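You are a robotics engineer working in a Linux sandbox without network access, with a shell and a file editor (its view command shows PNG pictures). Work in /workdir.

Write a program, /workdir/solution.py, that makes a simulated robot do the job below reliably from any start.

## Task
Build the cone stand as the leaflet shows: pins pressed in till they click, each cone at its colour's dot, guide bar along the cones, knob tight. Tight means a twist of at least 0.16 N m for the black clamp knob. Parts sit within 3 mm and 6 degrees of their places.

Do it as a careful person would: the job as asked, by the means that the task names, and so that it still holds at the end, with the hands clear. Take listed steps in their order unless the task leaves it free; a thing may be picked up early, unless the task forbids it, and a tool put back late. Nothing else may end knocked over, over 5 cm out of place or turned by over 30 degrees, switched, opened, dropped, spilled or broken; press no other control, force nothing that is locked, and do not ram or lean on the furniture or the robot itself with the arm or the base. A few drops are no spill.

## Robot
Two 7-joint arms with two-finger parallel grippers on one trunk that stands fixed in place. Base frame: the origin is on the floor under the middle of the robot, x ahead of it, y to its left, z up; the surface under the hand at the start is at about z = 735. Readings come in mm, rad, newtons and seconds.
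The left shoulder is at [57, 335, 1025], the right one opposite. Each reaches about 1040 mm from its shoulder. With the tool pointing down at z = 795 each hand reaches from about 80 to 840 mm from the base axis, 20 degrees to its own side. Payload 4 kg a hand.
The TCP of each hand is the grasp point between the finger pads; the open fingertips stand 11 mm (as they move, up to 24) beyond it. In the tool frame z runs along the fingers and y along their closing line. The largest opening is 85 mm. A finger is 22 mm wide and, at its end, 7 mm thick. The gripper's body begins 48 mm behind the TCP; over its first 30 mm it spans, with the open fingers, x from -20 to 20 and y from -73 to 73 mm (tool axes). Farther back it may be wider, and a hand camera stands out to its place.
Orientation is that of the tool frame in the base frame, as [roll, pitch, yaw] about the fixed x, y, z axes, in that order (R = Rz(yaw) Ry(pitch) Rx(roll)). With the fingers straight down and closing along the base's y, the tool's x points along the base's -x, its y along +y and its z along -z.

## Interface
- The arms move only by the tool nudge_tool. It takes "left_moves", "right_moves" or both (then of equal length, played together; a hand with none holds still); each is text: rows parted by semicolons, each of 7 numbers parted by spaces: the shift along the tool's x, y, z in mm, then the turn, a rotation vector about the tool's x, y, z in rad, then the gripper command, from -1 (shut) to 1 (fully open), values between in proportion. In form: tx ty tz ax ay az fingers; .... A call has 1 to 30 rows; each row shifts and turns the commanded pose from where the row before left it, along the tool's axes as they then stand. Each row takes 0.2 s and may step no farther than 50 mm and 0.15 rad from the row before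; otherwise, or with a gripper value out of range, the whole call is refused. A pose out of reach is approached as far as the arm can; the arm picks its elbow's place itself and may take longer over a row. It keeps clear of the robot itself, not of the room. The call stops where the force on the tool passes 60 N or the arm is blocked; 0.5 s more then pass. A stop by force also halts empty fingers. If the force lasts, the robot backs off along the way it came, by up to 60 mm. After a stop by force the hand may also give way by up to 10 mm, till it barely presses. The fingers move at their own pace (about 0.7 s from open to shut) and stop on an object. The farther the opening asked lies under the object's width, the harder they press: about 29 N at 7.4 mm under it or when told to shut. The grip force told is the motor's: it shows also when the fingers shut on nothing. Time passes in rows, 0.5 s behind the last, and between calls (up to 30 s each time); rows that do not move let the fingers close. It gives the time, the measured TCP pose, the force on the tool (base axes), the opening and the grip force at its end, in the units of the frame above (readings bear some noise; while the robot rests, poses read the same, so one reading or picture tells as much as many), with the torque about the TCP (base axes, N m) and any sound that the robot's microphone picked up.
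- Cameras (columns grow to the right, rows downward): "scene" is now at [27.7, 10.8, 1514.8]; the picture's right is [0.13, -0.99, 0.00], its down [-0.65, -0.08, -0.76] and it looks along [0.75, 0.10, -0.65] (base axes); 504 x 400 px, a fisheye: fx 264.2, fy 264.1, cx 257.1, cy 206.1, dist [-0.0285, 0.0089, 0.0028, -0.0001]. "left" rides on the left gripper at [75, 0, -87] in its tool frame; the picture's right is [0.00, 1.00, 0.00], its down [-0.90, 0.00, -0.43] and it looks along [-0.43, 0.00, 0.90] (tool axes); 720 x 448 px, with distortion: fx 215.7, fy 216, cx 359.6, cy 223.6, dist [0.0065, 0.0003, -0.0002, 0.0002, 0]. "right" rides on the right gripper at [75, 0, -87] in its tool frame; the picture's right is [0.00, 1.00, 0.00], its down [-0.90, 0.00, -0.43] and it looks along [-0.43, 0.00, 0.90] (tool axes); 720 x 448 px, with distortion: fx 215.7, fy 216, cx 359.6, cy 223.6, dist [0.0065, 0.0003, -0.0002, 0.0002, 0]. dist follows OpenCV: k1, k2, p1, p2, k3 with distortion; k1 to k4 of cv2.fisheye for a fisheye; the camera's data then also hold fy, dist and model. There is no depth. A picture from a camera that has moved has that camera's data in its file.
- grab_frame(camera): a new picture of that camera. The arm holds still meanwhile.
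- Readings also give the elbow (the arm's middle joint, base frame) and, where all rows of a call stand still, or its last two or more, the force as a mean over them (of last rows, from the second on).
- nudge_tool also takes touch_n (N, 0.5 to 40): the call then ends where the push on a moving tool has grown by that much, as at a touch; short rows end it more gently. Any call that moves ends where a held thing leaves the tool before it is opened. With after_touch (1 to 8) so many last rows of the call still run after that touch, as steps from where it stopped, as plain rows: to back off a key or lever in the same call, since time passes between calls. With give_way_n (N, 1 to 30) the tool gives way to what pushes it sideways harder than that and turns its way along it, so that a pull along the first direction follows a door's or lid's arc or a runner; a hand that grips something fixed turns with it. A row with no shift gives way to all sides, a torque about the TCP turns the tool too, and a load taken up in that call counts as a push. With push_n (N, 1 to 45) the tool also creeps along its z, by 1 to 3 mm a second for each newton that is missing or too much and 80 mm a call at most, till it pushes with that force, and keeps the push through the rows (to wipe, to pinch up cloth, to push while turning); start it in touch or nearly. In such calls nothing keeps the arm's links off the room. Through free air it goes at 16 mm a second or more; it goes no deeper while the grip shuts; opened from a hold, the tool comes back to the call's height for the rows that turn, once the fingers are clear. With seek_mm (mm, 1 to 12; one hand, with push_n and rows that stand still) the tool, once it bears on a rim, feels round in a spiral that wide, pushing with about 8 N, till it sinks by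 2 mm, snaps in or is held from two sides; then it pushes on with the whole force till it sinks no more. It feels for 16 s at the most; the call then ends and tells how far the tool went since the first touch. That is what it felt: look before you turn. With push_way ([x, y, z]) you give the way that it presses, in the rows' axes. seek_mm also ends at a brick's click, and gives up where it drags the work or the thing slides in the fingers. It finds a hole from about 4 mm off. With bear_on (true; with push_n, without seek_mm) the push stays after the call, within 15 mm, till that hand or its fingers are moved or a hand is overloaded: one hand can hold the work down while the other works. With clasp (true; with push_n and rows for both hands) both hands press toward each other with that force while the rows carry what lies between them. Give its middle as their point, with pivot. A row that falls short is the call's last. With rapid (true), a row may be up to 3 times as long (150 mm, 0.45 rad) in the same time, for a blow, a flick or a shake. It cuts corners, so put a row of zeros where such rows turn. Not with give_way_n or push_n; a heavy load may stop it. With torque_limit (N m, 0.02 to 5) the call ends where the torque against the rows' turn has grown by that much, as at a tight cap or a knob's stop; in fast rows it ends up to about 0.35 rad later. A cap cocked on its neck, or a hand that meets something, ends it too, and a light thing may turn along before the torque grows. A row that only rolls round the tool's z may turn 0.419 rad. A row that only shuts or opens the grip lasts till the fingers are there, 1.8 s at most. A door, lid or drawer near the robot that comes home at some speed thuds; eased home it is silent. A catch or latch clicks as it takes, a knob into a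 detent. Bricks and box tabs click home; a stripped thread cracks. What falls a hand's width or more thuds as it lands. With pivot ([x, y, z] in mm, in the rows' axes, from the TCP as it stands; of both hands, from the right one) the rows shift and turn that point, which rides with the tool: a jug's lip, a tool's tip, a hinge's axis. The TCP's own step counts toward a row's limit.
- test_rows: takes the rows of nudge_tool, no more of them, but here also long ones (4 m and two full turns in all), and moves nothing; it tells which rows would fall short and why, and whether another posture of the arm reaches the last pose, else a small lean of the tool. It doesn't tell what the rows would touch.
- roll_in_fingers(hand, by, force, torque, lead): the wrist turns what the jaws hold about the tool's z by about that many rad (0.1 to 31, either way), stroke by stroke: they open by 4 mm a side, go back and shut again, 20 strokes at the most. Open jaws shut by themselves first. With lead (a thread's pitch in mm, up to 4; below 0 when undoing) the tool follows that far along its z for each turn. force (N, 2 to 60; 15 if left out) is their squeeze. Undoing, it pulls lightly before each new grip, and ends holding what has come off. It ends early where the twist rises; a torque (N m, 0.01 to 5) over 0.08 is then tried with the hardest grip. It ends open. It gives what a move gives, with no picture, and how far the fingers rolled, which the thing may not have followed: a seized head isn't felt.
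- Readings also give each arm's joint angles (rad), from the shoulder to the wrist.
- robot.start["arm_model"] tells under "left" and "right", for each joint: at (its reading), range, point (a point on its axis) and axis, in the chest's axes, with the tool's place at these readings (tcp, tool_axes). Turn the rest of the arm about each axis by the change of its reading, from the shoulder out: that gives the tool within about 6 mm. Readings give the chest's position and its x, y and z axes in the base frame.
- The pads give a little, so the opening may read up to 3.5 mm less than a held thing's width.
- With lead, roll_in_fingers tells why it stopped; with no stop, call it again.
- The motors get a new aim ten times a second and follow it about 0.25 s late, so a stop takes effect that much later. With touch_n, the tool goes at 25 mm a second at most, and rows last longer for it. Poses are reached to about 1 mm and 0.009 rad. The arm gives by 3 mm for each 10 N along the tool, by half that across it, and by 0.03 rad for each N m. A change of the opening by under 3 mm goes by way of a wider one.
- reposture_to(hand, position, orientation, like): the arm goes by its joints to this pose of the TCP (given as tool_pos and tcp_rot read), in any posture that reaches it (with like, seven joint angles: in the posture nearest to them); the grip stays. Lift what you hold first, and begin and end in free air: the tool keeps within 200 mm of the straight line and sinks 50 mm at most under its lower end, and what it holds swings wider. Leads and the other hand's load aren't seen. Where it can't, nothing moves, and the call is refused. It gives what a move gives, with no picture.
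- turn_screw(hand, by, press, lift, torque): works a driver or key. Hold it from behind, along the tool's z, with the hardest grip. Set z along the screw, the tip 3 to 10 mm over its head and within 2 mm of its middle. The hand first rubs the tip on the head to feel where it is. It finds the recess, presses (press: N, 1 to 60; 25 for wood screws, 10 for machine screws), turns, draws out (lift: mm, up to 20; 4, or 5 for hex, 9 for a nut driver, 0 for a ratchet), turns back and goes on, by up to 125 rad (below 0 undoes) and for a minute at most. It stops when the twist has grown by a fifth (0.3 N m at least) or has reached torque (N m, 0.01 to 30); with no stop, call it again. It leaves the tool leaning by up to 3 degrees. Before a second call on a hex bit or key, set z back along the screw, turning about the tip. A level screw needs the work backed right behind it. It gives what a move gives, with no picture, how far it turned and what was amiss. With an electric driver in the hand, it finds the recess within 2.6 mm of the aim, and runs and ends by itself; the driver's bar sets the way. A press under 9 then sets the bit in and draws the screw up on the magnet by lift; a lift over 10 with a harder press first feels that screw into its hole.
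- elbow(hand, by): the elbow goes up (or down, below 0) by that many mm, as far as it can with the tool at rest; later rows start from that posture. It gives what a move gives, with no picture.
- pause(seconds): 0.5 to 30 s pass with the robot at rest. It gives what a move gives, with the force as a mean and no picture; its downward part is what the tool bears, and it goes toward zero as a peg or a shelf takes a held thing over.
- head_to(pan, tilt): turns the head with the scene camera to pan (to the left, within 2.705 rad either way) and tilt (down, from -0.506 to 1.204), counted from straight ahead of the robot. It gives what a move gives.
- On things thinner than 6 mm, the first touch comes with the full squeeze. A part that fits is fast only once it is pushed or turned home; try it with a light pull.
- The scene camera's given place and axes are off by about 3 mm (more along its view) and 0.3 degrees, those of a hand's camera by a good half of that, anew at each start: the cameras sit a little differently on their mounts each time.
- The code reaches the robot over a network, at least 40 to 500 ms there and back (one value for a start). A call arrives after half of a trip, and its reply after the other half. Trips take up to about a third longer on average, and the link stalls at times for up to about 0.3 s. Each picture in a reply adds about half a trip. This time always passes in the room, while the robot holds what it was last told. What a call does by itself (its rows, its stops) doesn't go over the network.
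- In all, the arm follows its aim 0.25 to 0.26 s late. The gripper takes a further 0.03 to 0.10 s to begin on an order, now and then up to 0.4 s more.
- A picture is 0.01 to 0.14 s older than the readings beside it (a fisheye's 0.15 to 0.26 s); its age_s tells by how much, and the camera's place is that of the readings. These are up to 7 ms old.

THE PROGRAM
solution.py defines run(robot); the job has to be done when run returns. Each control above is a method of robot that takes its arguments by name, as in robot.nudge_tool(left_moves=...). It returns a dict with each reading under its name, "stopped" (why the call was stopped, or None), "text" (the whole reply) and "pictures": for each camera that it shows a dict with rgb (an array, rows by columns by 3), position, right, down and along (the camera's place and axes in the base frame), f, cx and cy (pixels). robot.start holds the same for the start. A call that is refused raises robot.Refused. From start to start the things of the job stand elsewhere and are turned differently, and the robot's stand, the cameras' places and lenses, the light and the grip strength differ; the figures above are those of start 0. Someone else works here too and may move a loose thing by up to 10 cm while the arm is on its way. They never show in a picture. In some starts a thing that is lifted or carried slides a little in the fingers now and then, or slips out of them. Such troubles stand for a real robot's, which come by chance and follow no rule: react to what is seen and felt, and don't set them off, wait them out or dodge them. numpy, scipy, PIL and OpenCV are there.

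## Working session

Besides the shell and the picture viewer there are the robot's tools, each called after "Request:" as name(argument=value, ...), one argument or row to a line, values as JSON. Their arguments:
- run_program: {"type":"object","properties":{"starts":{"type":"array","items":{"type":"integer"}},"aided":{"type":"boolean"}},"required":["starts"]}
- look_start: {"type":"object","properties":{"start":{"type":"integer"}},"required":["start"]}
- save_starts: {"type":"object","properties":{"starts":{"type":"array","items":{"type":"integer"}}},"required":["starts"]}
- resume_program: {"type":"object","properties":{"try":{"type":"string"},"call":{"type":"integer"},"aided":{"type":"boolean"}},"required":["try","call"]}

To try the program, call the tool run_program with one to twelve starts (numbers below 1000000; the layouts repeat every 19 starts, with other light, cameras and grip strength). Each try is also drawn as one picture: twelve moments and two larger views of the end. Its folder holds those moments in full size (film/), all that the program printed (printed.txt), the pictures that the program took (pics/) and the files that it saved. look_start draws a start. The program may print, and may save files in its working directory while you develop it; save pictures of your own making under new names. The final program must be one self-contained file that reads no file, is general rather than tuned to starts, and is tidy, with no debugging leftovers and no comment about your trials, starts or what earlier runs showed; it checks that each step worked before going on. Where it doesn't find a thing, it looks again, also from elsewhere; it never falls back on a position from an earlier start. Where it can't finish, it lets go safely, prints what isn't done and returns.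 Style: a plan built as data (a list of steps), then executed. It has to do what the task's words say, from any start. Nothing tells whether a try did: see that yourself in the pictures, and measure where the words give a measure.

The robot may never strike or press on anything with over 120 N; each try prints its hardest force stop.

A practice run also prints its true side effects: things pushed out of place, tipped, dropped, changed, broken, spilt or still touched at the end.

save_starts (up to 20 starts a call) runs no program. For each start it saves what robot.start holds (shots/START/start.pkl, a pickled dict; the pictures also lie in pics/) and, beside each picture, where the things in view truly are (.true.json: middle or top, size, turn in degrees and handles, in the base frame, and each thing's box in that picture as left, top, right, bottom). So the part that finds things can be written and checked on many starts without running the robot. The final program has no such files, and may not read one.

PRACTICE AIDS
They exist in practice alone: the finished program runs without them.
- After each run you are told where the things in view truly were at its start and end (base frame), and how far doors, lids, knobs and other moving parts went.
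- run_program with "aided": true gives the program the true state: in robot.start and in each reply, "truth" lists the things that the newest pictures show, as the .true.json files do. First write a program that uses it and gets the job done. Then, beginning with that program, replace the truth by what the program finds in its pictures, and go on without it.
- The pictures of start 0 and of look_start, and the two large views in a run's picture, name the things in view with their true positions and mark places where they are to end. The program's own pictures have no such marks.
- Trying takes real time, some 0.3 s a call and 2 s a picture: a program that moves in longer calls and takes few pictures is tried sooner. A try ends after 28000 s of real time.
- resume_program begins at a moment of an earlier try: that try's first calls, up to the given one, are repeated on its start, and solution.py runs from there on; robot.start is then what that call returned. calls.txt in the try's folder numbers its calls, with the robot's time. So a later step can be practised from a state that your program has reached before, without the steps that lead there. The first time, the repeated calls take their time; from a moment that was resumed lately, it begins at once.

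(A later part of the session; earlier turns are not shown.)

View /workdir/tmp/o.png

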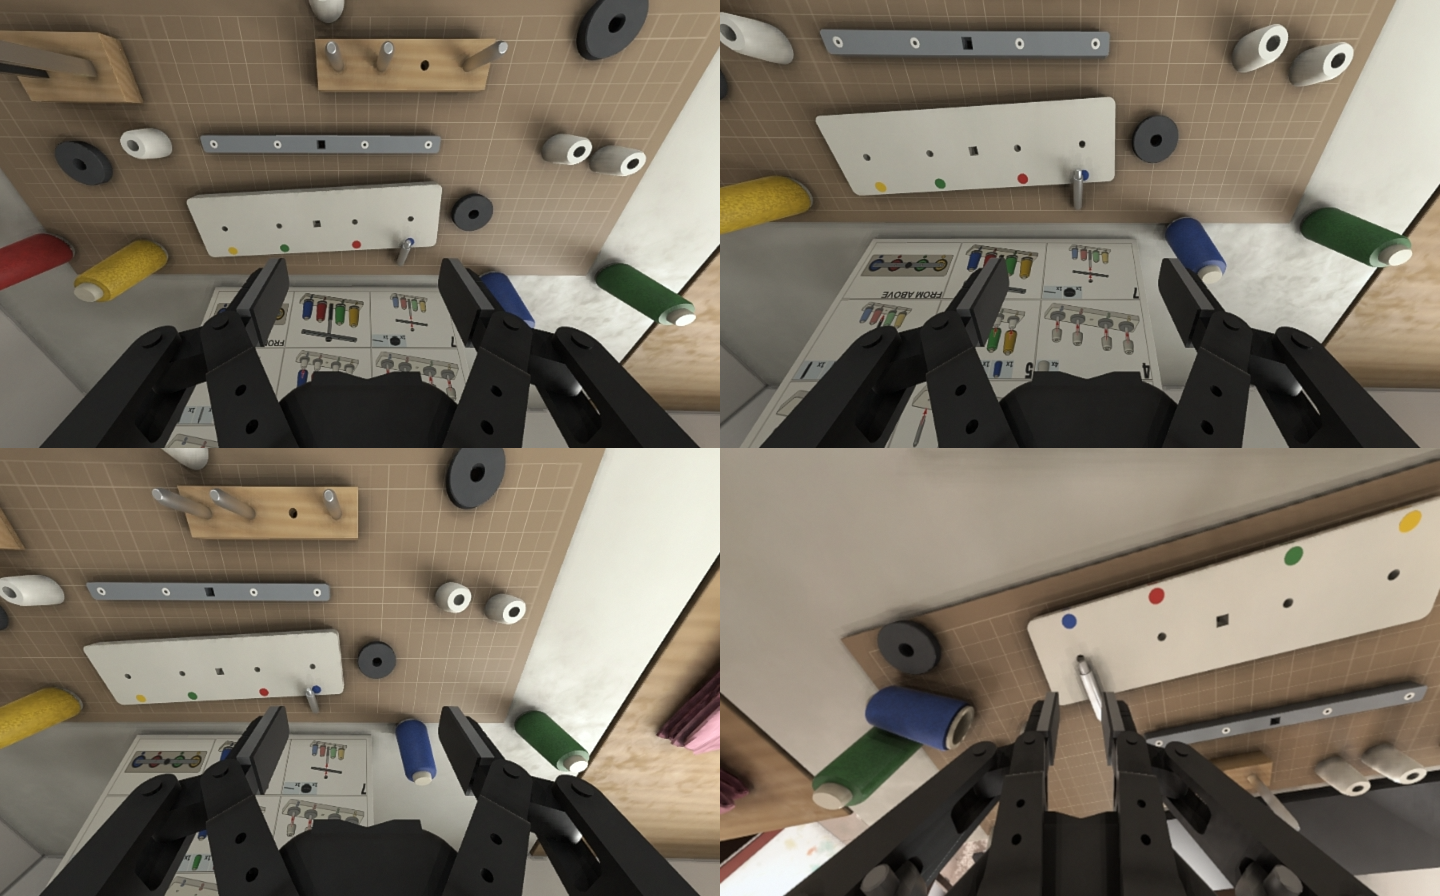

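```bash
cd /workdir && ls && wc -l src/*.py && cat build.sh && cat src/a_*.py src/b_*.py
```

```text
__pycache__
a.py
build.sh
dev.py
ds.py
e1.py
ed.py
geo.py
lg.sh
mont.py
pics
rp.py
runs
shots
solution.py
src
start0
t1.py
t2.py
t3.py
t4.py
t5.py
t6.py
t7.py
tmp
up.py
xlib.py
  184 src/a_geometry.py
  139 src/b_parts.py
  353 src/c_vision.py
  257 src/d_scene.py
  192 src/e_arm.py
  250 src/f_planner.py
  353 src/g_fitter.py
 1728 total
#!/bin/bash
# build.sh            -> final solution.py
# build.sh dev [code] -> with recorder, plus optional extra python (e.g. 'PLAN=PLAN[:4]')
cd /workdir; cat src/[a-z]_*.py > solution.py
if [ "$1" = dev ]; then cat dev.py >> solution.py; echo "$2" >> solution.py; fi
python -m py_compile solution.py && wc -l solution.py
"""Builds the overlock cone stand as its leaflet shows.

The parts are found by fitting their outlines to pictures of the hand cameras.
PLAN lists the steps; each is carried out, checked, and repeated if need be.
Lengths are in mm, angles in rad, forces in N. A pose is a 4 x 4 matrix.
"""
from contextlib import suppress
from dataclasses import dataclass, field, replace
from functools import lru_cache
from itertools import dropwhile, pairwise, permutations, product
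from operator import attrgetter, itemgetter

import cv2
import numpy as np
from numpy.linalg import inv, norm
from scipy.spatial.transform import Rotation


class Trouble(Exception):
    """Something didn't go as it should."""


# ---------------------------------------------------------------- geometry

X, Y, Z = np.eye(3)
DEG = np.pi / 180


def shift(x=0.0, y=0.0, z=0.0):
    pose = np.eye(4)
    pose[:3, 3] = x, y, z
    return pose


def turn(vector):
    pose = np.eye(4)
    pose[:3, :3] = cv2.Rodrigues(np.asarray(vector, float))[0]
    return pose


def turn_vector(pose):
    return Rotation.from_matrix(pose[:3, :3]).as_rotvec()


def apply(pose, points):
    return np.asarray(points) @ pose[:3, :3].T + pose[:3, 3]


def about(point, motion):
    """The motion, made about the given point instead of the origin."""
    return shift(*point) @ motion @ shift(*-np.asarray(point))


def unit(vectors):
    return vectors / (norm(vectors, axis=-1, keepdims=True) + 1e-12)


def angle_between(a, b):
    return float(np.arccos(np.clip(unit(a) @ unit(b), -1, 1)))


def wrapped(angle, period=2 * np.pi):
    return (angle + period / 2) % period - period / 2


def heading(pose):
    return float(np.arctan2(pose[1, 0], pose[0, 0]))


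def tilt(pose):
    return angle_between(pose[:3, 2], Z)


def apart(a, b):
    """The distance and the angle between two poses."""
    return norm(a[:3, 3] - b[:3, 3]), norm(turn_vector(inv(a) @ b))


def alike(a, b, distance, angle):
    return bool(np.all(np.array(apart(a, b)) < (distance, angle)))


# An edge is a row of six numbers: a point and the direction of the line there.

def line(a, b, inset=0.0):
    a, b = np.array(a, float), np.array(b, float)
    length, way = norm(b - a) - 2 * inset, unit(b - a)
    count = max(2, int(1.6 * np.sqrt(length)))
    steps = inset + length * (np.arange(count) + 0.5) / count
    return np.hstack([a + steps[:, None] * way, np.tile(way, (count, 1))])


def ring(radius, z, x=0.0, y=0.0):
    angles = np.linspace(0, 2 * np.pi, 4 * int(1 + 1.9 * np.sqrt(radius)), endpoint=False)
    c, s = np.cos(angles), np.sin(angles)
    return np.column_stack([x + radius * c, y + radius * s, z + 0 * c, -s, c, 0 * c])


def corners(length, width, z, x=0.0):
    return [(x + i * length / 2, j * width / 2, z) for i, j in ((1, 1), (-1, 1), (-1, -1), (1, -1))]


def rectangle(length, width, z, x=0.0):
    c = corners(length, width, z, x)
    return np.vstack([line(c[i - 1], c[i], 0.07 * width) for i in range(4)])


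def beyond(*gaps):
    """Signed distance from a solid, given how far a point is past each pair of its faces."""
    gaps = np.array(gaps)
    return norm(np.maximum(gaps, 0), axis=0) + np.minimum(gaps.max(axis=0), 0)


class Round:
    """A cylinder or a cut cone on the z axis."""

    def __init__(self, r0, r1, z0, z1):
        self.radii, self.ends = (r0, r1), (z0, z1)
        self.edges = np.vstack([ring(r0, z0), ring(r1, z1)])

    def distance(self, q):
        z = q[..., 2]
        return beyond(np.hypot(q[..., 0], q[..., 1]) - np.interp(z, self.ends, self.radii),
                      np.maximum(self.ends[0] - z, z - self.ends[1]))

    def flanks(self, eye):
        """The two lines in which the side turns away from the eye."""
        (r0, r1), (z0, z1) = self.radii, self.ends
        cosine = (r0 + (r1 - r0) * (eye[2] - z0) / (z1 - z0)) / (np.hypot(*eye[:2]) + 1e-9)
        if abs(cosine) >= 1:
            return []
        angles = np.arctan2(eye[1], eye[0]) + np.arccos(cosine) * np.array([-1, 1])
        return [line((r0 * c, r0 * s, z0), (r1 * c, r1 * s, z1))
                for c, s in zip(np.cos(angles), np.sin(angles))]


class Block:
    """A box on the z axis."""

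    def __init__(self, length, width, z0, z1):
        self.half, self.ends = (length / 2, width / 2), (z0, z1)
        posts = map(line, corners(length, width, z0), corners(length, width, z1))
        self.edges = np.vstack([rectangle(length, width, z1), rectangle(length, width, z0), *posts])

    def distance(self, q):
        z = q[..., 2]
        return beyond(abs(q[..., 0]) - self.half[0], abs(q[..., 1]) - self.half[1],
                      np.maximum(self.ends[0] - z, z - self.ends[1]))

    def flanks(self, eye):
        return []


class Shape:
    """Solids stacked on one axis, with the holes and prints that show on them.

    A rim at a height in `soft` is rounded and shows only against the background.
    A `shaded` foot gives no sharp line at all.
    """

    SIGHT = np.array([-2, 0.8, 1.6, 3, 5, 8, 12, 17, 23, 30, 40, 52, 66, 82, 100])

    def __init__(self, solids, marks=(), soft=(), shaded=False):
        self.solids, self.soft = solids, soft
        rims = np.unique(np.vstack([solid.edges for solid in solids]), axis=0)
        self.points = rims[:, :3]
        self.edges = np.vstack([rims[rims[:, 2] > 0] if shaded else rims, *marks])
        self.height = self.points[:, 2].max()
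        self.middle = Z * self.height / 2
        self.radius = norm(self.points - self.middle, axis=1).max()

    def distance(self, q):
        return np.min([solid.distance(q) for solid in self.solids], axis=0)

    def outline(self, pose, eye):
        """Points and directions of the lines that an eye sees of the shape."""
        eye = apply(inv(pose), eye)
        edges = np.vstack([self.edges] + [f for solid in self.solids for f in solid.flanks(eye)])
        rays = edges[:, None, :3] + unit(eye - edges[:, None, :3]) * self.SIGHT[:, None]
        outside = self.distance(rays) > -0.12
        edges = edges[outside[:, 1:].all(axis=1) & (outside[:, 0] | ~np.isin(edges[:, 2], self.soft))]
        return apply(pose, edges[:, :3]), edges[:, 3:] @ pose[:3, :3].T


# ---------------------------------------------------------------- the kit

TABLE_Z = 735.0
MAT_LENGTH, MAT_WIDTH, MAT_HEIGHT = 880.0, 380.0, 6.0
PIN_PLACES = (-135, -55, 55, 135)
DOT_OFFSET = -38
STOCK = {"rack": [("pin", shift(x, 0, 8)) for x in (-69, -23, 23, 69)],
         "holder": [("lower mast", shift(-27, 0, 9)), ("upper mast", shift(27, 0, 9))]}
LEAFLET_LEAN = 30 * DEG
HUES = {"red": (0, 14), "yellow": (45, 14), "green": (115, 45), "blue": (228, 35)}


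@dataclass(eq=False)
class Kind:
    """What is known of a part beforehand. Its origin is the middle of its foot."""
    shape: Shape
    sides: int = 0         # turns about its axis that look alike; 0 if it is round
    tone: str = ""         # "dark", "light" or a colour
    rests: tuple = (0,)    # tilts, in degrees, in which it can lie on a table
    width: float = 0.0     # between the fingers
    hold: float = 0.0      # height on its axis at which it is gripped
    depth: float = 0.0     # how far the fingertips reach past that point
    entry: float = 0.0     # how far it slides onto or into the part that carries it
    caught: float = 0.0    # with no more than this to go, it is surely on or in that part
    catch: float = 1.3     # from how far aside it still finds its way there

    def spins(self):
        return np.linspace(0, 2 * np.pi, self.sides or 24, endpoint=False)

    def spun_like(self, pose, model):
        """Of the poses that look like the given one, that which is nearest to the model."""
        angle = heading(inv(pose) @ model)
        return pose @ turn(Z * (angle - wrapped(angle, 2 * np.pi / self.sides) if self.sides else angle))


def leaflet_lines():
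    rows = [line((-202, -1, z), (202, -1, z)) for z in (7, 94.5, 182)]
    return rows + [line((x, -1, 7), (x, -1, 262)) for x in (-202, -68, 68, 202)]


CONE = Shape([Round(23, 23, 0, 5), Round(27.5, 21, 5, 87.5), Round(12.7, 11.3, 87.5, 96)],
             [ring(18.5, 0)])
KINDS = {
    "mat": Kind(Shape([Block(MAT_LENGTH, MAT_WIDTH, 0, MAT_HEIGHT)], shaded=True), sides=2),
    "leaflet": Kind(Shape([Block(420, 2, 0, 297)], leaflet_lines()), sides=1),
    "base": Kind(Shape([Block(350, 96, 0, 20)],
                       [rectangle(10.5, 10.5, 20)] + [ring(4.2, 20, x) for x in PIN_PLACES]
                       + [ring(7, 20, x, DOT_OFFSET) for x in PIN_PLACES], shaded=True), sides=1),
    "rack": Kind(Shape([Block(184, 44, 0, 20)], shaded=True), sides=2),
    "holder": Kind(Shape([Block(104, 60, 0, 22)], shaded=True), sides=1),
    "pin": Kind(Shape([Round(4, 4, 0, 14), Round(6, 6, 14, 68), Round(6, 3.8, 68, 74)], soft=[68]),
                rests=(90,), width=12, hold=54, depth=12, entry=14, caught=10.5),
    "pad": Kind(Shape([Round(27.7, 27.7, 0, 12)], [ring(7.1, 12), ring(7.1, 0)]),
                tone="dark", width=56, hold=8, depth=6, entry=60, caught=30, catch=3),
    "insert": Kind(Shape([Round(17.5, 16.4, 0, 25), Round(16.4, 13.1, 25, 34)],
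                         [ring(6.3, 34), ring(6.3, 0)], soft=[25]),
                   tone="light", rests=(0, 90, 180), width=35, hold=15, depth=12, entry=48, caught=24, catch=3),
    "lower mast": Kind(Shape([Block(10, 10, 0, 13), Block(18, 18, 13, 108)], [rectangle(10.5, 10.5, 108)]),
                       sides=4, tone="dark", rests=(90,), width=18, hold=88, depth=12, entry=13, caught=6),
    "upper mast": Kind(Shape([Block(10, 10, 0, 13), Block(14, 14, 13, 88), Block(10, 10, 88, 99.5),
                              Round(3, 3, 99.5, 112)]),
                       sides=4, rests=(90,), width=14, hold=72, depth=12, entry=13, caught=6),
    "bar": Kind(Shape([Block(300, 20, 0, 12)],
                      [rectangle(10.5, 10.5, 12)] + [ring(4.5, 12, x) for x in PIN_PLACES], shaded=True),
                sides=2, width=20, hold=8, depth=6, entry=24, caught=6),
    "knob": Kind(Shape([Round(8.3, 8.3, 0, 7.5), Round(15.2, 15.2, 7.5, 16.5), Round(15.2, 13.7, 16.5, 18)],
                       soft=[7.5, 16.5, 18]),
                 tone="dark", rests=(0, 45, 90, 180), width=30.5, hold=12, depth=9, entry=6, caught=2),
    **{colour + " cone": Kind(CONE, tone=colour, rests=(0, 94), width=49, hold=55, depth=9,
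                              entry=48, caught=20, catch=3)
       for colour in HUES},
}


@dataclass(eq=False)
class Thing:
    """One object in the room, and where it is believed to be."""
    name: str
    pose: np.ndarray = None
    known: bool = False                          # if not, the pose is where it was last
    stocked: bool = False                        # it stands in the rack or the holder
    seat: np.ndarray = None                      # its pose on the base, once it is built in
    views: list = field(default_factory=list)    # pictures of it since it last moved

    @property
    def kind(self):
        return KINDS[self.name]

    @property
    def shape(self):
        return self.kind.shape

    @property
    def middle(self):
        return apply(self.pose, self.shape.middle)

    @property
    def loose(self):
        return self.kind.width > 0 and self.seat is None

    def distance(self, points):
        return self.shape.distance(apply(inv(self.pose), points))


# ---------------------------------------------------------------- the gripper

FULL_OPENING = 85.0
CAMERA_PLACE = np.array([75.0, 0.0, -87.0])
CAMERA_MOUNT = shift(*CAMERA_PLACE) @ turn(Z * 90 * DEG) @ turn(X * -25.5 * DEG)


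def fingertip(opening):
    """How far the fingertips stand beyond the TCP."""
    return 11 + 0.935 * (np.sqrt(57.1 ** 2 - (opening / 2 - 4.9) ** 2) - 43)


def gripper_prisms(opening):
    """Fingers, links and palm in the tool frame, each as (x from, x to, corners in y and z)."""
    y, z = opening / 2, fingertip(opening)
    finger = [(y, z), (y + 7, z), (y + 17, z - 27), (y + 17, z - 38), (y, z - 38)]
    links = [(y + 1, z - 38), (y + 16, z - 37), (y + 31, z - 48), (68, -88), (6, -80)]
    prisms = [(-half, half, np.array(outline) * (side, 1))
              for half, outline in ((11, finger), (19, links)) for side in (-1, 1)]
    return prisms + [(-37, 37, np.array([(-32, -62), (32, -62), (43, -88), (-43, -88)]))]


@lru_cache(maxsize=None)
def gripper_points(opening):
    """Points on the outside of the hand, with its camera and wrist, in the tool frame."""
    camera = (50, 100, np.array([(-63, -78), (63, -78), (63, -125), (-63, -125)]))
    points = [ring(48, z)[::3, :3] for z in range(-100, -380, -30)]
    for x0, x1, outline in gripper_prisms(opening) + [camera]:
        pitch = 5.5 if x1 < 15 else 11
        for a, b in zip(outline, np.roll(outline, 1, axis=0)):
            points.append([(x, *yz) for x in np.linspace(x0, x1, int((x1 - x0) / pitch) + 1)
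                           for yz in np.linspace(a, b, int(norm(b - a) / pitch) + 1, endpoint=False)])
    return np.vstack(points)
```

```bash
cd /workdir && cat src/c_*.py
```

```text
# ---------------------------------------------------------------- pictures


def sample(image, pixels):
    """The image between its pixels; zero outside."""
    shape = pixels.shape[:-1] + image.shape[2:]
    if not pixels.size:
        return np.zeros(shape, image.dtype)
    grid = pixels.reshape(pixels.shape[0], -1, 2).astype(np.float32)
    return cv2.remap(image, grid, None, cv2.INTER_LINEAR).reshape(shape)


def edge_field(image, floor):
    """For each pixel, cos and sin of twice the angle of the edge's normal, faded where it is weak."""
    gx = cv2.Scharr(image, cv2.CV_32F, 1, 0, scale=1 / 32)
    gy = cv2.Scharr(image, cv2.CV_32F, 0, 1, scale=1 / 32)
    add = np.ones((1, 3))
    xx, yy, xy = (cv2.transform(a * b, add) for a, b in ((gx, gx), (gy, gy), (gx, gy)))
    return np.dstack([xx - yy, 2 * xy]) / (xx + yy + floor ** 2)[..., None]


def doubled(normals):
    c, s = normals[..., 0], normals[..., 1]
    return np.stack([c * c - s * s, 2 * c * s], axis=-1)


def given_pose(picture):
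    pose = shift(*picture["position"])
    axes = np.column_stack([picture[axis] for axis in ("right", "down", "along")])
    pose[:3, :3] = Rotation.from_matrix(axes).as_matrix()
    return pose


class Camera:
    """How a hand camera really sits, compared with what its pictures say."""

    def __init__(self, picture, tcp):
        self.offset = tcp - (given_pose(picture) @ inv(CAMERA_MOUNT))[:3, 3]
        self.error = np.eye(4)


class View:
    """One picture of a hand camera."""

    def __init__(self, picture, camera, opening):
        self.camera = camera
        self.given = shift(*camera.offset) @ given_pose(picture)
        self.tool = self.given @ inv(CAMERA_MOUNT)
        self.focal = np.array([picture["f"], picture.get("fy", picture["f"])])
        self.centre = np.array([picture["cx"], picture["cy"]])
        self.distortion = [float(k) for k in picture.get("dist", [0] * 5)]
        self.rgb = np.ascontiguousarray(picture["rgb"], np.uint8)
        self.clear = np.zeros(self.rgb.shape[:2], np.uint8)
        self.clear[3:-3, 3:-3] = 255
        for x0, x1, outline in gripper_prisms(opening):
            self.cover(apply(self.tool, [(x, *yz) for x in (x0, x1 - 1.5) for yz in outline]))

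    @property
    def pose(self):
        return self.given @ self.camera.error

    @property
    def eye(self):
        return self.pose[:3, 3]

    def project(self, points):
        q = apply(inv(self.pose).astype(points.dtype), points)
        depth = np.maximum(q[..., 2], 1)
        x, y = np.clip(q[..., 0] / depth, -4, 4), np.clip(q[..., 1] / depth, -4, 4)
        k1, k2, p1, p2, k3 = self.distortion
        r = x * x + y * y
        gain = 1 + r * (k1 + r * (k2 + r * k3)) + 2 * p1 * y + 2 * p2 * x
        return np.stack([x * gain + p2 * r, y * gain + p1 * r], axis=-1) * self.focal + self.centre

    def cover(self, points):
        """Leave out the part of the picture that these points span."""
        hull = cv2.convexHull(np.rint(self.project(points)).astype(np.int32))
        cv2.fillConvexPoly(self.clear, hull, 0)
        cv2.polylines(self.clear, [hull], True, 0, 4)

    def shows(self, pixels):
        return sample(self.clear, pixels) == 255

    def unhidden(self, points, others):
        """Which points have none of the other things between them and the camera."""
        free = np.ones(len(points), bool)
        rays = points[:, None] + unit(self.eye - points)[:, None] * np.arange(3, 280, 6)[:, None]
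        for other in others:
            near = norm(rays[:, ::4] - other.middle, axis=2).min(axis=1) < other.shape.radius + 12
            if near.any():
                free[near] &= other.distance(rays[near]).min(axis=1) > 0.3
        return free

    def outline(self, shape, pose, others=()):
        """The points and directions of a shape's lines that show here, and their share of all."""
        points, ways = shape.outline(pose, self.eye)
        seen = self.shows(self.project(points))
        if seen.any():
            seen[seen] = self.unhidden(points[seen], others)
        return points[seen], ways[seen], seen.sum() / max(len(seen), 1)

    def across(self, points, ways):
        """The pixels of line points, and the lines' normals in the picture."""
        pixels = self.project(points)
        return pixels, unit(self.project(points + 0.2 * ways) - pixels)[..., ::-1] * (1, -1)

    def agreement(self, points, ways):
        """For each line point, from -1 to 1, how well an edge of the picture runs along it."""
        pixels, normals = self.across(points, ways)
        return (sample(filtered(self)[1], pixels) * doubled(normals)).sum(axis=-1)

    def edges_near(self, points, ways, reach):
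        """For each line point: pixels to the nearest clear edge, a weight, and pixels per mm of shift."""
        pixels, normals = self.across(points, ways)
        slopes = np.column_stack([((self.project(points + 0.1 * axis) - pixels) * normals).sum(axis=1)
                                  for axis in (X, Y, Z)]) / 0.1
        span = np.clip(reach * np.median(norm(slopes, axis=1)), 1.5, 25)
        steps = np.arange(-np.ceil(span) - 1, np.ceil(span) + 1.1, 0.5)
        track = pixels[:, None] + normals[:, None] * steps[:, None]
        along = normals[:, None, ::-1] * (1, -1)
        profile = sum(np.exp(sample(filtered(self)[0], track + k * along)) for k in (-1, 0, 1))
        profile /= profile.mean(axis=1, keepdims=True)
        rise = norm(profile[:, 2:] - profile[:, :-2], axis=2)
        before, here, after = rise[:, :-2], rise[:, 1:-1], rise[:, 2:]
        merit = (here >= before) * (here > after) * np.sqrt(here) * np.exp(-(steps[2:-2] / span) ** 2)
        best = np.arange(len(points)), merit.argmax(axis=1)
        before, here, after = before[best], here[best], after[best]
        between = np.clip(0.25 * (after - before) / (2 * here - before - after + 1e-9), -0.25, 0.25)
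        weights = (merit[best] > 0) * here ** 2 / (here ** 2 + 0.05 ** 2)
        return steps[2:-2][best[1]] + between, weights, slopes


@lru_cache(maxsize=32)
def filtered(view):
    """A view's smoothed log picture and its edge field."""
    image = np.log(cv2.GaussianBlur(view.rgb.astype(np.float32), (0, 0), 0.7) + 25)
    return image, edge_field(image, 0.035)


def has_colour(rgb, colour, saturation=None):
    """Which pixels have the colour of that thread."""
    hsv = cv2.cvtColor(np.float32(rgb).reshape(-1, 1, 3), cv2.COLOR_RGB2HSV).reshape(np.shape(rgb))
    hue, spread = HUES[colour]
    least = saturation or (0.58 if colour in ("red", "yellow") else 0.3)
    return (abs(wrapped(hsv[..., 0] - hue, 360)) < spread) & (hsv[..., 1] > least) & (hsv[..., 2] > 25)


# ---------------------------------------------------------------- fitting outlines


def freedom(shifts=(), turns=()):
    """The motions that a fit may make, each of about the size that is expected."""
    return np.array([[*v, 0, 0, 0] for v in shifts] + [[0, 0, 0, *v] for v in turns], float).T


SLIDING = freedom([10 * X, 10 * Y], [0.2 * Z])
SWAYING = freedom([0.2 * X, 0.2 * Y], [0.01 * X, 0.01 * Y, 0.03 * Z])
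FREE = freedom([10 * X, 10 * Y, 6 * Z], [0.2 * X, 0.2 * Y, 0.2 * Z])


def motion(vector):
    return shift(*vector[:3]) @ turn(vector[3:])


def robust_step(slopes, offsets, weights, made, scale):
    """Least squares that plays down stray edges and keeps the sum of all steps near zero."""
    step = np.zeros(len(made))
    for width in (4 * scale, 2 * scale, scale, scale):
        weighted = slopes.T * (weights / (1 + ((offsets - slopes @ step) / width) ** 2) ** 2)
        step = np.linalg.solve(weighted @ slopes + np.eye(len(made)), weighted @ offsets - made)
    return step


def fit(shape, pose, views, moves, others=(), reaches=(5, 3, 2, 1), pivot=None):
    """The pose near the given one in which the shape's lines lie on the pictures' edges."""
    pivot = shape.middle if pivot is None else pivot
    made = np.zeros(moves.shape[1])
    for reach in reaches:
        centre, rows = apply(pose, pivot), []
        for view in views:
            points, ways, _ = view.outline(shape, pose, others)
            if len(points) >= 6:
                offsets, weights, slopes = view.edges_near(points, ways, reach)
                slopes = np.hstack([slopes, np.cross(points - centre, slopes)]) @ moves
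                rows.append((slopes, offsets, weights))
        if not rows:
            break
        step = robust_step(*map(np.concatenate, zip(*rows)), made, 0.6 + 0.25 * reach)
        made += step
        pose = about(centre, motion(moves @ step)) @ pose
    return pose


def calibrate(camera, shape, pose, views, others):
    """Set the camera's mounting error from views of one level thing; gives that thing's pose."""
    play = freedom(2 * np.eye(3), 0.004 * np.eye(3))
    made = np.zeros(9)
    for reach in (7, 5, 4, 3, 2, 1, 1):
        centre, rows = apply(pose, shape.middle), []
        for view in views:
            points, ways, _ = view.outline(shape, pose, others)
            if len(points) >= 6:
                offsets, weights, slopes = view.edges_near(points, ways, reach)
                axes = view.pose[:3, :3]
                of_thing = np.hstack([slopes, np.cross(points - centre, slopes)]) @ SLIDING
                of_camera = -np.hstack([slopes @ axes, np.cross(points - view.eye, slopes) @ axes]) @ play
                rows.append((np.hstack([of_thing, of_camera]), offsets, weights))
        step = robust_step(*map(np.concatenate, zip(*rows)), made, 0.5 * reach)
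        made += step
        pose = about(centre, motion(SLIDING @ step[:3])) @ pose
        camera.error = camera.error @ motion(play @ step[3:])
    return pose


def match(shape, pose, views, others=()):
    """How well the pictures show the shape in that pose: near 1 if it is there, near 0 if not."""
    votes = [np.zeros(8)]
    for view in views:
        points, ways, _ = view.outline(shape, pose, others)
        if len(points):
            votes.append(view.agreement(points, ways))
    return float(np.concatenate(votes).mean())


def closeness(shape, pose, views, others=()):
    """A finer measure than the match, to choose among poses that all fit roughly."""
    votes = [np.zeros(8)]
    for view in views:
        points, ways, _ = view.outline(shape, pose, others)
        if len(points):
            offsets, weights, _ = view.edges_near(points, ways, 1)
            votes.append(weights / (1 + (offsets / 0.7) ** 2))
    return float(np.concatenate(votes).mean())


def held_pose(thing, view):
    """The pose of a part between the fingers: as before, unless it has plainly slid or swung."""
    shape, pivot = thing.shape, Z * thing.kind.hold
    x, y, z = view.tool[:3, :3].T
    slid = [shift(*way * unit(y * y[2] - Z)) @ thing.pose for way in np.arange(-6, 22, 1.5)]
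    swung = [fit(shape, about(apply(pose, pivot), turn(swing * y)) @ pose, [view],
                 freedom([4 * x, y, 4 * z], [0.1 * y]), (), (4, 3, 2, 1, 1), pivot)
             for pose in slid[::4] for swing in (-0.5, -0.25, 0, 0.25, 0.5)]
    scores = [(match(shape, pose, [view]) - handicap, pose)
              for handicap, poses in ((0, [thing.pose]), (0.12, slid), (0.28, swung)) for pose in poses]
    return max(scores, key=itemgetter(0))[1]


def best_views(views, shape, pose, count=4):
    """The views that show most of a shape, from nearest."""
    points, middle = apply(pose, shape.points), apply(pose, shape.middle)
    worth = {view: view.shows(view.project(points)).mean() / norm(view.eye - middle) for view in views}
    return sorted((view for view in views if worth[view] > 0), key=worth.get, reverse=True)[:count]


def tone_fits(kind, pose, views, others):
    """Whether the inside of the outline is as dark, as light or as coloured as the part."""
    if not kind.tone:
        return True
    skin = kind.shape.middle + 0.7 * (kind.shape.points - kind.shape.middle)
    skin, inside, around = apply(pose, skin), [], []
    halo = apply(pose, kind.shape.middle) + ring(kind.shape.radius + 15, 0)[:, :3]
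    for view in views:
        for points, colours in ((skin, inside), (halo, around)):
            pixels = view.project(points)
            colours.extend(sample(view.rgb, pixels)[view.shows(pixels) & view.unhidden(points, others)])
    if not inside or not around:
        return False
    if kind.tone in HUES:
        return has_colour(np.array(inside), kind.tone).mean() > 0.3
    colour = np.median(inside, axis=0)
    contrast = colour.mean() / np.median(around, axis=0).mean()
    if np.ptp(colour) > 0.36 * colour.max() + 4:
        return False
    return contrast < 0.85 if kind.tone == "dark" else contrast > 0.75


class Search:
    """Proposes poses for a part from several views of one stretch of the table."""

    def __init__(self, views, low, high, cell):
        self.views, self.low, self.cell = views, np.array(low[:2], float), cell
        self.grid = np.stack(np.meshgrid(np.arange(low[0], high[0], cell),
                                         np.arange(low[1], high[1], cell), [0.0]), -1)[:, :, 0]
        self.levels = {}

    def from_above(self, z):
        """For each view, where it shows the level plane at z, and how much that counts."""
        plane = np.float32(self.grid + Z * z)
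        for view in self.views:
            pixels = view.project(plane)
            ray = plane - np.float32(view.eye)
            steepness = ray[..., 2] ** 2 / (ray * ray).sum(axis=2)
            yield view, pixels, view.shows(pixels) * steepness ** 2

    def level(self, z):
        """The edges on which the views agree at that height."""
        if z not in self.levels:
            total, weights = 0, 0.15
            for view, pixels, weight in self.from_above(z):
                total += edge_field(sample(filtered(view)[0], pixels), 0.04) * weight[..., None]
                weights += weight
            self.levels[z] = cv2.split(cv2.GaussianBlur(total / weights[..., None], (0, 0), 0.7))
        return self.levels[z]

    def peaks(self, score, count, apart):
        size = 2 * int(apart / self.cell) + 1
        rows, columns = np.nonzero((score == cv2.dilate(score, np.ones((size, size)))) & (score > 0))
        order = np.argsort(-score[rows, columns])[:count]
        return list(zip(rows[order], columns[order]))

    def by_outline(self, shape, poses, count, allowed):
        """The best places for a shape that has one of the given poses but for a level shift."""
        height, width = self.grid.shape[:2]
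        best, which = np.zeros((height, width), np.float32), np.zeros((height, width), int)
        for index, pose in enumerate(poses):
            points, ways = shape.outline(pose, apply(pose, shape.middle) + 2000 * Z)
            level = abs(ways[:, 2]) < 0.5
            points, normals = points[level], doubled(unit(ways[level, 1::-1] * (1, -1)))
            score = np.zeros_like(best)
            for point, normal in zip(points, normals):
                i, j = np.rint(point[1::-1] / self.cell).astype(int)
                if abs(i) < height and abs(j) < width:
                    target = score[max(-i, 0):height - max(i, 0), max(-j, 0):width - max(j, 0)]
                    for part, factor in zip(self.level(4 * round(point[2] / 4)), normal):
                        source = part[max(i, 0):height + min(i, 0), max(j, 0):width + min(j, 0)]
                        cv2.scaleAdd(source, factor / len(points), target, target)
            which[score > best] = index
            np.maximum(best, score, best)
        return [shift(*self.grid[at]) @ poses[which[at]]
                for at in self.peaks(best * allowed, count, 7)]

    def by_colour(self, colour, z, count, allowed):
        """Points at that height where the views agree on a patch of the colour."""
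        total, weights = 0, 0.15
        for view, pixels, weight in self.from_above(z):
            total += has_colour(sample(view.rgb, pixels), colour) * np.sqrt(weight)
            weights += np.sqrt(weight)
        score = cv2.GaussianBlur(np.float32(total / weights) ** 2, (0, 0), 15 / self.cell)
        return [self.grid[at] + Z * z for at in self.peaks((score - 0.1) * allowed, count, 40)]


def resting(kind, degrees, floor, step=None):
    """Poses of a part that rests with that tilt on a level floor, its middle over the origin."""
    pose = turn(X * degrees * DEG) @ shift(*-kind.shape.middle)
    pose = shift(z=floor - apply(pose, kind.shape.points)[:, 2].min()) @ pose
    sides = kind.sides if degrees % 180 == 0 else 1
    if sides == 0:
        return [pose]
    step = step or min(12 * DEG, 4 / kind.shape.radius)
    return [turn(Z * angle) @ pose for angle in np.arange(0, 2 * np.pi / sides, step)]
```

```bash
cd /workdir && cat src/d_*.py
```

```text
# ---------------------------------------------------------------- the scene

CONTENTS = (["base", "mat", "leaflet", "rack", "holder", "lower mast", "upper mast", "bar"]
            + 4 * ["pin"] + [colour + " cone" for colour in HUES]
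            + 4 * ["pad"] + 4 * ["insert"] + ["knob"])
CERTAIN, SEEN, GONE = 0.55, 0.4, 0.2    # grades of the match between an outline and the pictures
TABLE_AREA = (120, -850), (1100, 850)
SIDE_ROOM = 178.0        # the hands go no farther past the mat's right end, where a wall is near
TRUNK_FRONT = 115.0


class Scene:
    """What stands where on the table."""

    def __init__(self):
        self.things = [Thing(name) for name in CONTENTS]
        self.base, self.mat, self.leaflet, self.rack, self.holder = self.things[:5]

    def named(self, name):
        return [thing for thing in self.things if thing.name == name]

    def others(self, *these):
        """The things of known place that stand up from the table, but for these."""
        return [thing for thing in self.things if thing.known and thing not in (self.mat, *these)]

    def off_mat(self, points):
        """How far points lie outside the mat's edge; below zero inside it."""
        q = apply(inv(self.mat.pose), points)
        return np.maximum(abs(q[..., 0]) - MAT_LENGTH / 2, abs(q[..., 1]) - MAT_WIDTH / 2)

    def floor(self, points):
        """The height of the table, the mat or the base at these points."""
        q = apply(inv(self.base.pose), points) * (1, 1, 0) + Z
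        return np.where(self.base.shape.distance(q) < 0, self.base.pose[2, 3] + self.base.shape.height,
                        TABLE_Z + MAT_HEIGHT * (self.off_mat(points) < 0))

    def gap(self, points, ignored=()):
        """The least distance from the points to any thing, up to 40. Flat, fixed things count as floor."""
        low, high, gaps = points.min(axis=0) - 40, points.max(axis=0) + 40, [40.0]
        for thing in self.others(*ignored):
            span = apply(thing.pose, thing.shape.points)
            least, most = span.min(axis=0), span.max(axis=0)
            if np.all(most > low) and np.all(least < high):
                flat = thing.name in ("base", "pad", "bar") and not thing.loose
                near = points[np.all((points > least - 40) & (points < most + (40, 40, 1 if flat else 40)), axis=1)]
                gaps.append(thing.distance(near).min(initial=40))
        return min(gaps)

    def overlaps(self, thing, pose):
        core = apply(pose, thing.shape.middle + 0.6 * (thing.shape.points - thing.shape.middle))
        sockets = [other for other in self.things if other.name in ("base", "pin", "rack", "holder")
                   and other.name != thing.name and tilt(pose) < 10 * DEG]
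        return thing.loose and self.gap(core, [thing, *sockets]) < -1

    def covering(self, thing, pose):
        """The loose things that keep a part from being lifted from that pose, or lowered to it."""
        swept = np.vstack([apply(pose, thing.shape.points) + Z * rise for rise in (8, 16, 30)])
        return [other for other in self.others(thing) if other.loose and other.distance(swept).min() < -4]

    def in_bounds(self, points):
        side = self.mat.pose[1, 3] - MAT_LENGTH / 2 - SIDE_ROOM if self.mat.known else -np.inf
        return points[:, 0].min() > TRUNK_FRONT and points[:, 1].min() > side

    def free_spots(self, thing, count):
        """Places on the mat with room to put a thing down, roomy and central ones first."""
        spots = apply(self.mat.pose, list(product(range(-380, 381, 20), range(-130, 131, 20), [MAT_HEIGHT])))
        room = np.min([other.distance(spots + 8 * Z) for other in self.others(thing)], axis=0)
        worth = np.minimum(room - thing.shape.radius, 45) - 0.05 * abs(spots[:, 1] - self.mat.pose[1, 3] / 2)
        chosen = []
        for spot in spots[np.argsort(-worth)]:
            if len(chosen) < count and all(norm(spot - other) > 130 for other in chosen):
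                chosen.append(spot)
        return chosen

    def vacant(self, points, z, thing):
        """Which places at that height are open for the middle of a thing."""
        points = points * (1, 1, 0) + Z * z
        free = np.ones(points.shape[:-1], bool)
        if self.mat.known:
            free &= self.off_mat(points) < 300
        if self.leaflet.known:
            q = apply(inv(self.leaflet.pose), points)
            free &= (abs(q[..., 0]) > 210) | (q[..., 1] < -8)
        for other in self.others(thing, self.leaflet):
            if tilt(other.pose) < 30 * DEG or other.name == thing.name:
                free &= other.distance(points) > 3
        return free

    def proposals(self, thing, search):
        """Poses in which the search takes the thing to be possible."""
        kind, mat_top = thing.kind, TABLE_Z + MAT_HEIGHT
        if thing is self.mat:
            poses = [pose for pose in resting(kind, 0, TABLE_Z) if abs(pose[0, 0]) < 0.25]
            return search.by_outline(kind.shape, poses, 3, True)
        if thing is self.leaflet:
            poses = [shift(z=TABLE_Z + 4) @ turn(Z * angle * DEG) @ turn(X * -LEAFLET_LEAN)
                     for angle in range(-116, -63, 2)]
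            behind_mat = search.grid[..., 0] > self.mat.pose[0, 3] + MAT_WIDTH / 2 + 10
            return search.by_outline(kind.shape, poses, 16, behind_mat)
        if kind.tone in HUES:
            vacant = self.vacant(search.grid, mat_top + 26, thing)
            return [shift(*point[:2]) @ pose
                    for degrees, height in ((0, 65), (10, 65), (94, 35))
                    for point in search.by_colour(kind.tone, TABLE_Z + height, 2, vacant)
                    for pose in resting(kind, degrees, self.floor(point), (30 if degrees > 45 else 90) * DEG)]
        found = []
        for floor in (mat_top, mat_top + 20) if thing.loose and thing.pose is not None else (mat_top,):
            vacant = self.vacant(search.grid, floor + 6, thing)
            for degrees in kind.rests:
                found += search.by_outline(kind.shape, resting(kind, degrees, floor),
                                           6 if degrees or kind.sides else 12, vacant)
        end_for_end = [pose for pose in found if kind.sides == 1 or abs(pose[2, 2]) < 0.5]
        return found + [about(apply(pose, kind.shape.middle), turn(Z * np.pi)) @ pose for pose in end_for_end]

    def settled(self, thing, pose):
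        """The nearest pose in which the thing rests on the floor, or across the edge of a step."""
        shape = thing.shape
        excess = min((tilt(pose) - degrees * DEG for degrees in thing.kind.rests), key=abs)
        if abs(excess) < 4 * DEG or np.ptp(self.floor(apply(pose, shape.points))) == 0:
            pose = about(apply(pose, shape.middle), turn(unit(np.cross(pose[:3, 2], Z)) * excess)) @ pose
        points = apply(pose, shape.points)
        return shift(z=(self.floor(points) - points[:, 2]).max()) @ pose

    def score(self, thing, pose, views):
        """How well the views bear out a thing in that pose, with what stands in it."""
        others = self.others(thing)
        scores = [match(KINDS[name].shape, pose @ place, views, others)
                  * tone_fits(KINDS[name], pose @ place, views, others)
                  for name, place in [(thing.name, np.eye(4))] + STOCK.get(thing.name, [])]
        return (scores[0] + np.mean(scores)) / 2

    def judge(self, thing, pose, views):
        """The pose fitted to the views, and its score. A part that rests on the floor is likelier."""
        shape, others = thing.shape, self.others(thing)
        views = best_views(views, shape, pose, 8 if shape.radius > 200 else 4)
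        pose = fit(shape, pose, views, SLIDING, others, (12, 8, 5) if shape.radius > 50 else (6, 4))
        results = []
        if thing.loose:
            pose = fit(shape, pose, views, FREE, others)
            results.append((pose, self.score(thing, pose, views) - 0.12))
            pose = self.settled(thing, pose)
        pose = fit(shape, pose, views, SLIDING, others, (3, 1.5, 1))
        return max(results + [(pose, self.score(thing, pose, views))], key=itemgetter(1))

    def note(self, thing, pose, views):
        """Record where a thing is, and with it what it carries."""
        if thing is self.base:
            for part in self.things:
                if part.seat is not None:
                    part.pose = pose @ part.seat
        thing.pose, thing.known, thing.views = pose, True, best_views(views, thing.shape, pose)
        for name, place in STOCK.get(thing.name, []):
            part = next(part for part in self.named(name) if not part.known)
            part.pose, part.known, part.stocked = pose @ place, True, True

    def find(self, thing, search, least=SEEN):
        """Look for a thing in the search's views; says whether it was found."""
        def ranked(poses, earlier=()):
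            results = [self.judge(thing, pose, search.views) for pose in poses]
            results = [result for result in results if not self.overlaps(thing, result[0])]
            return sorted([*earlier, *results], key=itemgetter(1), reverse=True)

        results = ranked(self.proposals(thing, search) + [thing.pose] * (thing.pose is not None))
        if thing.loose:
            results = ranked([about(apply(pose, thing.shape.middle), turn(0.2 * axis)) @ pose
                              for pose, _ in results[:3] for axis in (X, -X, Y, -Y)], results)
        if not results or results[0][1] < least:
            return False
        self.note(thing, results[0][0], search.views)
        thing.stocked = False
        return True

    def missing_in(self, view, thing):
        """Whether the view plainly shows the thing's place, and the thing not in it."""
        others = self.others(thing)
        return (norm(view.eye - thing.middle) < 330 and view.outline(thing.shape, thing.pose, others)[2] > 0.7
                and match(thing.shape, thing.pose, [view], others) < GONE)

    def confirm(self, thing, view):
        """Refine a loose thing's pose with a new view; says whether the thing is there."""
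        if thing.stocked:
            pose = fit(thing.shape, thing.pose, [view], freedom([2 * X, 2 * Y]), self.others(thing), (3, 2, 1))
            thing.pose, thing.known = pose, self.score(thing, pose, [view]) > GONE
            return thing.known
        both = self.judge(thing, thing.pose, [view] + thing.views)[0]
        alone, score = self.judge(thing, thing.pose, [view])
        if self.score(thing, both, [view]) > max(score - 0.08, SEEN - 0.08):
            self.note(thing, both, [view] + thing.views)
        elif score > SEEN:
            self.note(thing, alone, [view])
        else:
            thing.known = False
        return thing.known

    def mast_top(self):
        """The uppermost part that stands in the middle of the base."""
        parts = [part for part in self.things if part.seat is not None and part.seat[0, 3] == 0]
        return max(parts, key=lambda part: part.seat[2, 3], default=None)

    def confirm_base(self, view):
        """Refine the poses of the base and of its mast, which has play; says whether the base is there."""
        base, others = self.base, self.others(self.base)
        if view.outline(base.shape, base.pose, others)[2] > 0.15 and norm(view.eye - base.middle) < 420:
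            pose = fit(base.shape, base.pose, [view], freedom([X, Y], [0.01 * Z]), others)
            if match(base.shape, pose, [view], others) < CERTAIN:
                base.known = False
                return False
            self.note(base, pose, [view])
            top = self.mast_top()
            if top:
                top.pose = fit(top.shape, top.pose, [view], SWAYING, self.others(top), pivot=-Z * top.seat[2, 3])
        return True

    def target(self, seat):
        """The pose in the room of a seat on the base or on its mast."""
        goal, top = self.base.pose @ seat, self.mast_top()
        if top is None or seat[0, 3] != 0:
            return goal
        return shift(*apply(top.pose - self.base.pose @ top.seat, Z * top.shape.height)[:2]) @ goal

    def confirm_seated(self, thing, seat, views):
        """Fit a part that has been let go at its seat; says whether it sits there."""
        thing.seat = None
        goal, others = self.target(seat), self.others(thing)
        there = fit(thing.shape, goal, views, freedom([X, Y], [0.02 * Z]), others, (3, 2, 1))
        elsewhere = max((fit(thing.shape, pose, views, FREE, others) for pose in (goal, thing.pose)),
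                        key=lambda pose: match(thing.shape, pose, views, others))
        score, rival = (match(thing.shape, pose, views, others) for pose in (there, elsewhere))
        if score > max(rival - 0.12, GONE + 0.1) and alike(there, goal, 2.5, 5 * DEG):
            thing.pose, thing.known, thing.seat = there, True, seat
        else:
            thing.pose, thing.known = elsewhere, rival > SEEN
        return thing.seat is not None

    def bar_error(self, bar, view):
        """By what angle the bar is turned from its place, and how far its middle is off."""
        goal, others = self.base.pose @ bar.seat, self.others(bar)
        poses = [fit(bar.shape, goal @ turn(Z * angle * DEG), [view], SLIDING, others) for angle in range(-12, 13, 3)]
        bar.pose = max(poses, key=lambda pose: match(bar.shape, pose, [view], others))
        if match(bar.shape, bar.pose, [view], others) < SEEN:
            raise Trouble("the bar is not to be seen on the mast")
        return heading(inv(goal) @ bar.pose), apart(goal, bar.pose)[0]

    def dot_places(self, views):
        """For each colour, where along the base its dot is."""
        tints = np.zeros((len(PIN_PLACES), 3))
        for (index, x), view in product(enumerate(PIN_PLACES), views):
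            dot, plain = (view.project(apply(self.base.pose, ring(3, 20, x, y)[:, :3]))
                          for y in (DOT_OFFSET, DOT_OFFSET + 15))
            if view.shows(dot).all() and view.shows(plain).all():
                tint = np.log((sample(view.rgb, dot) + 9.0) / (sample(view.rgb, plain) + 9.0)).mean(axis=0)
                tints[index] += tint - tint.mean()
        hues = np.arctan2(np.sqrt(3) * (tints[:, 1] - tints[:, 2]), 3 * tints[:, 0])
        order = max(permutations(HUES), key=lambda names: np.cos(hues - [HUES[n][0] * DEG for n in names]).sum())
        return dict(zip(order, PIN_PLACES))
```

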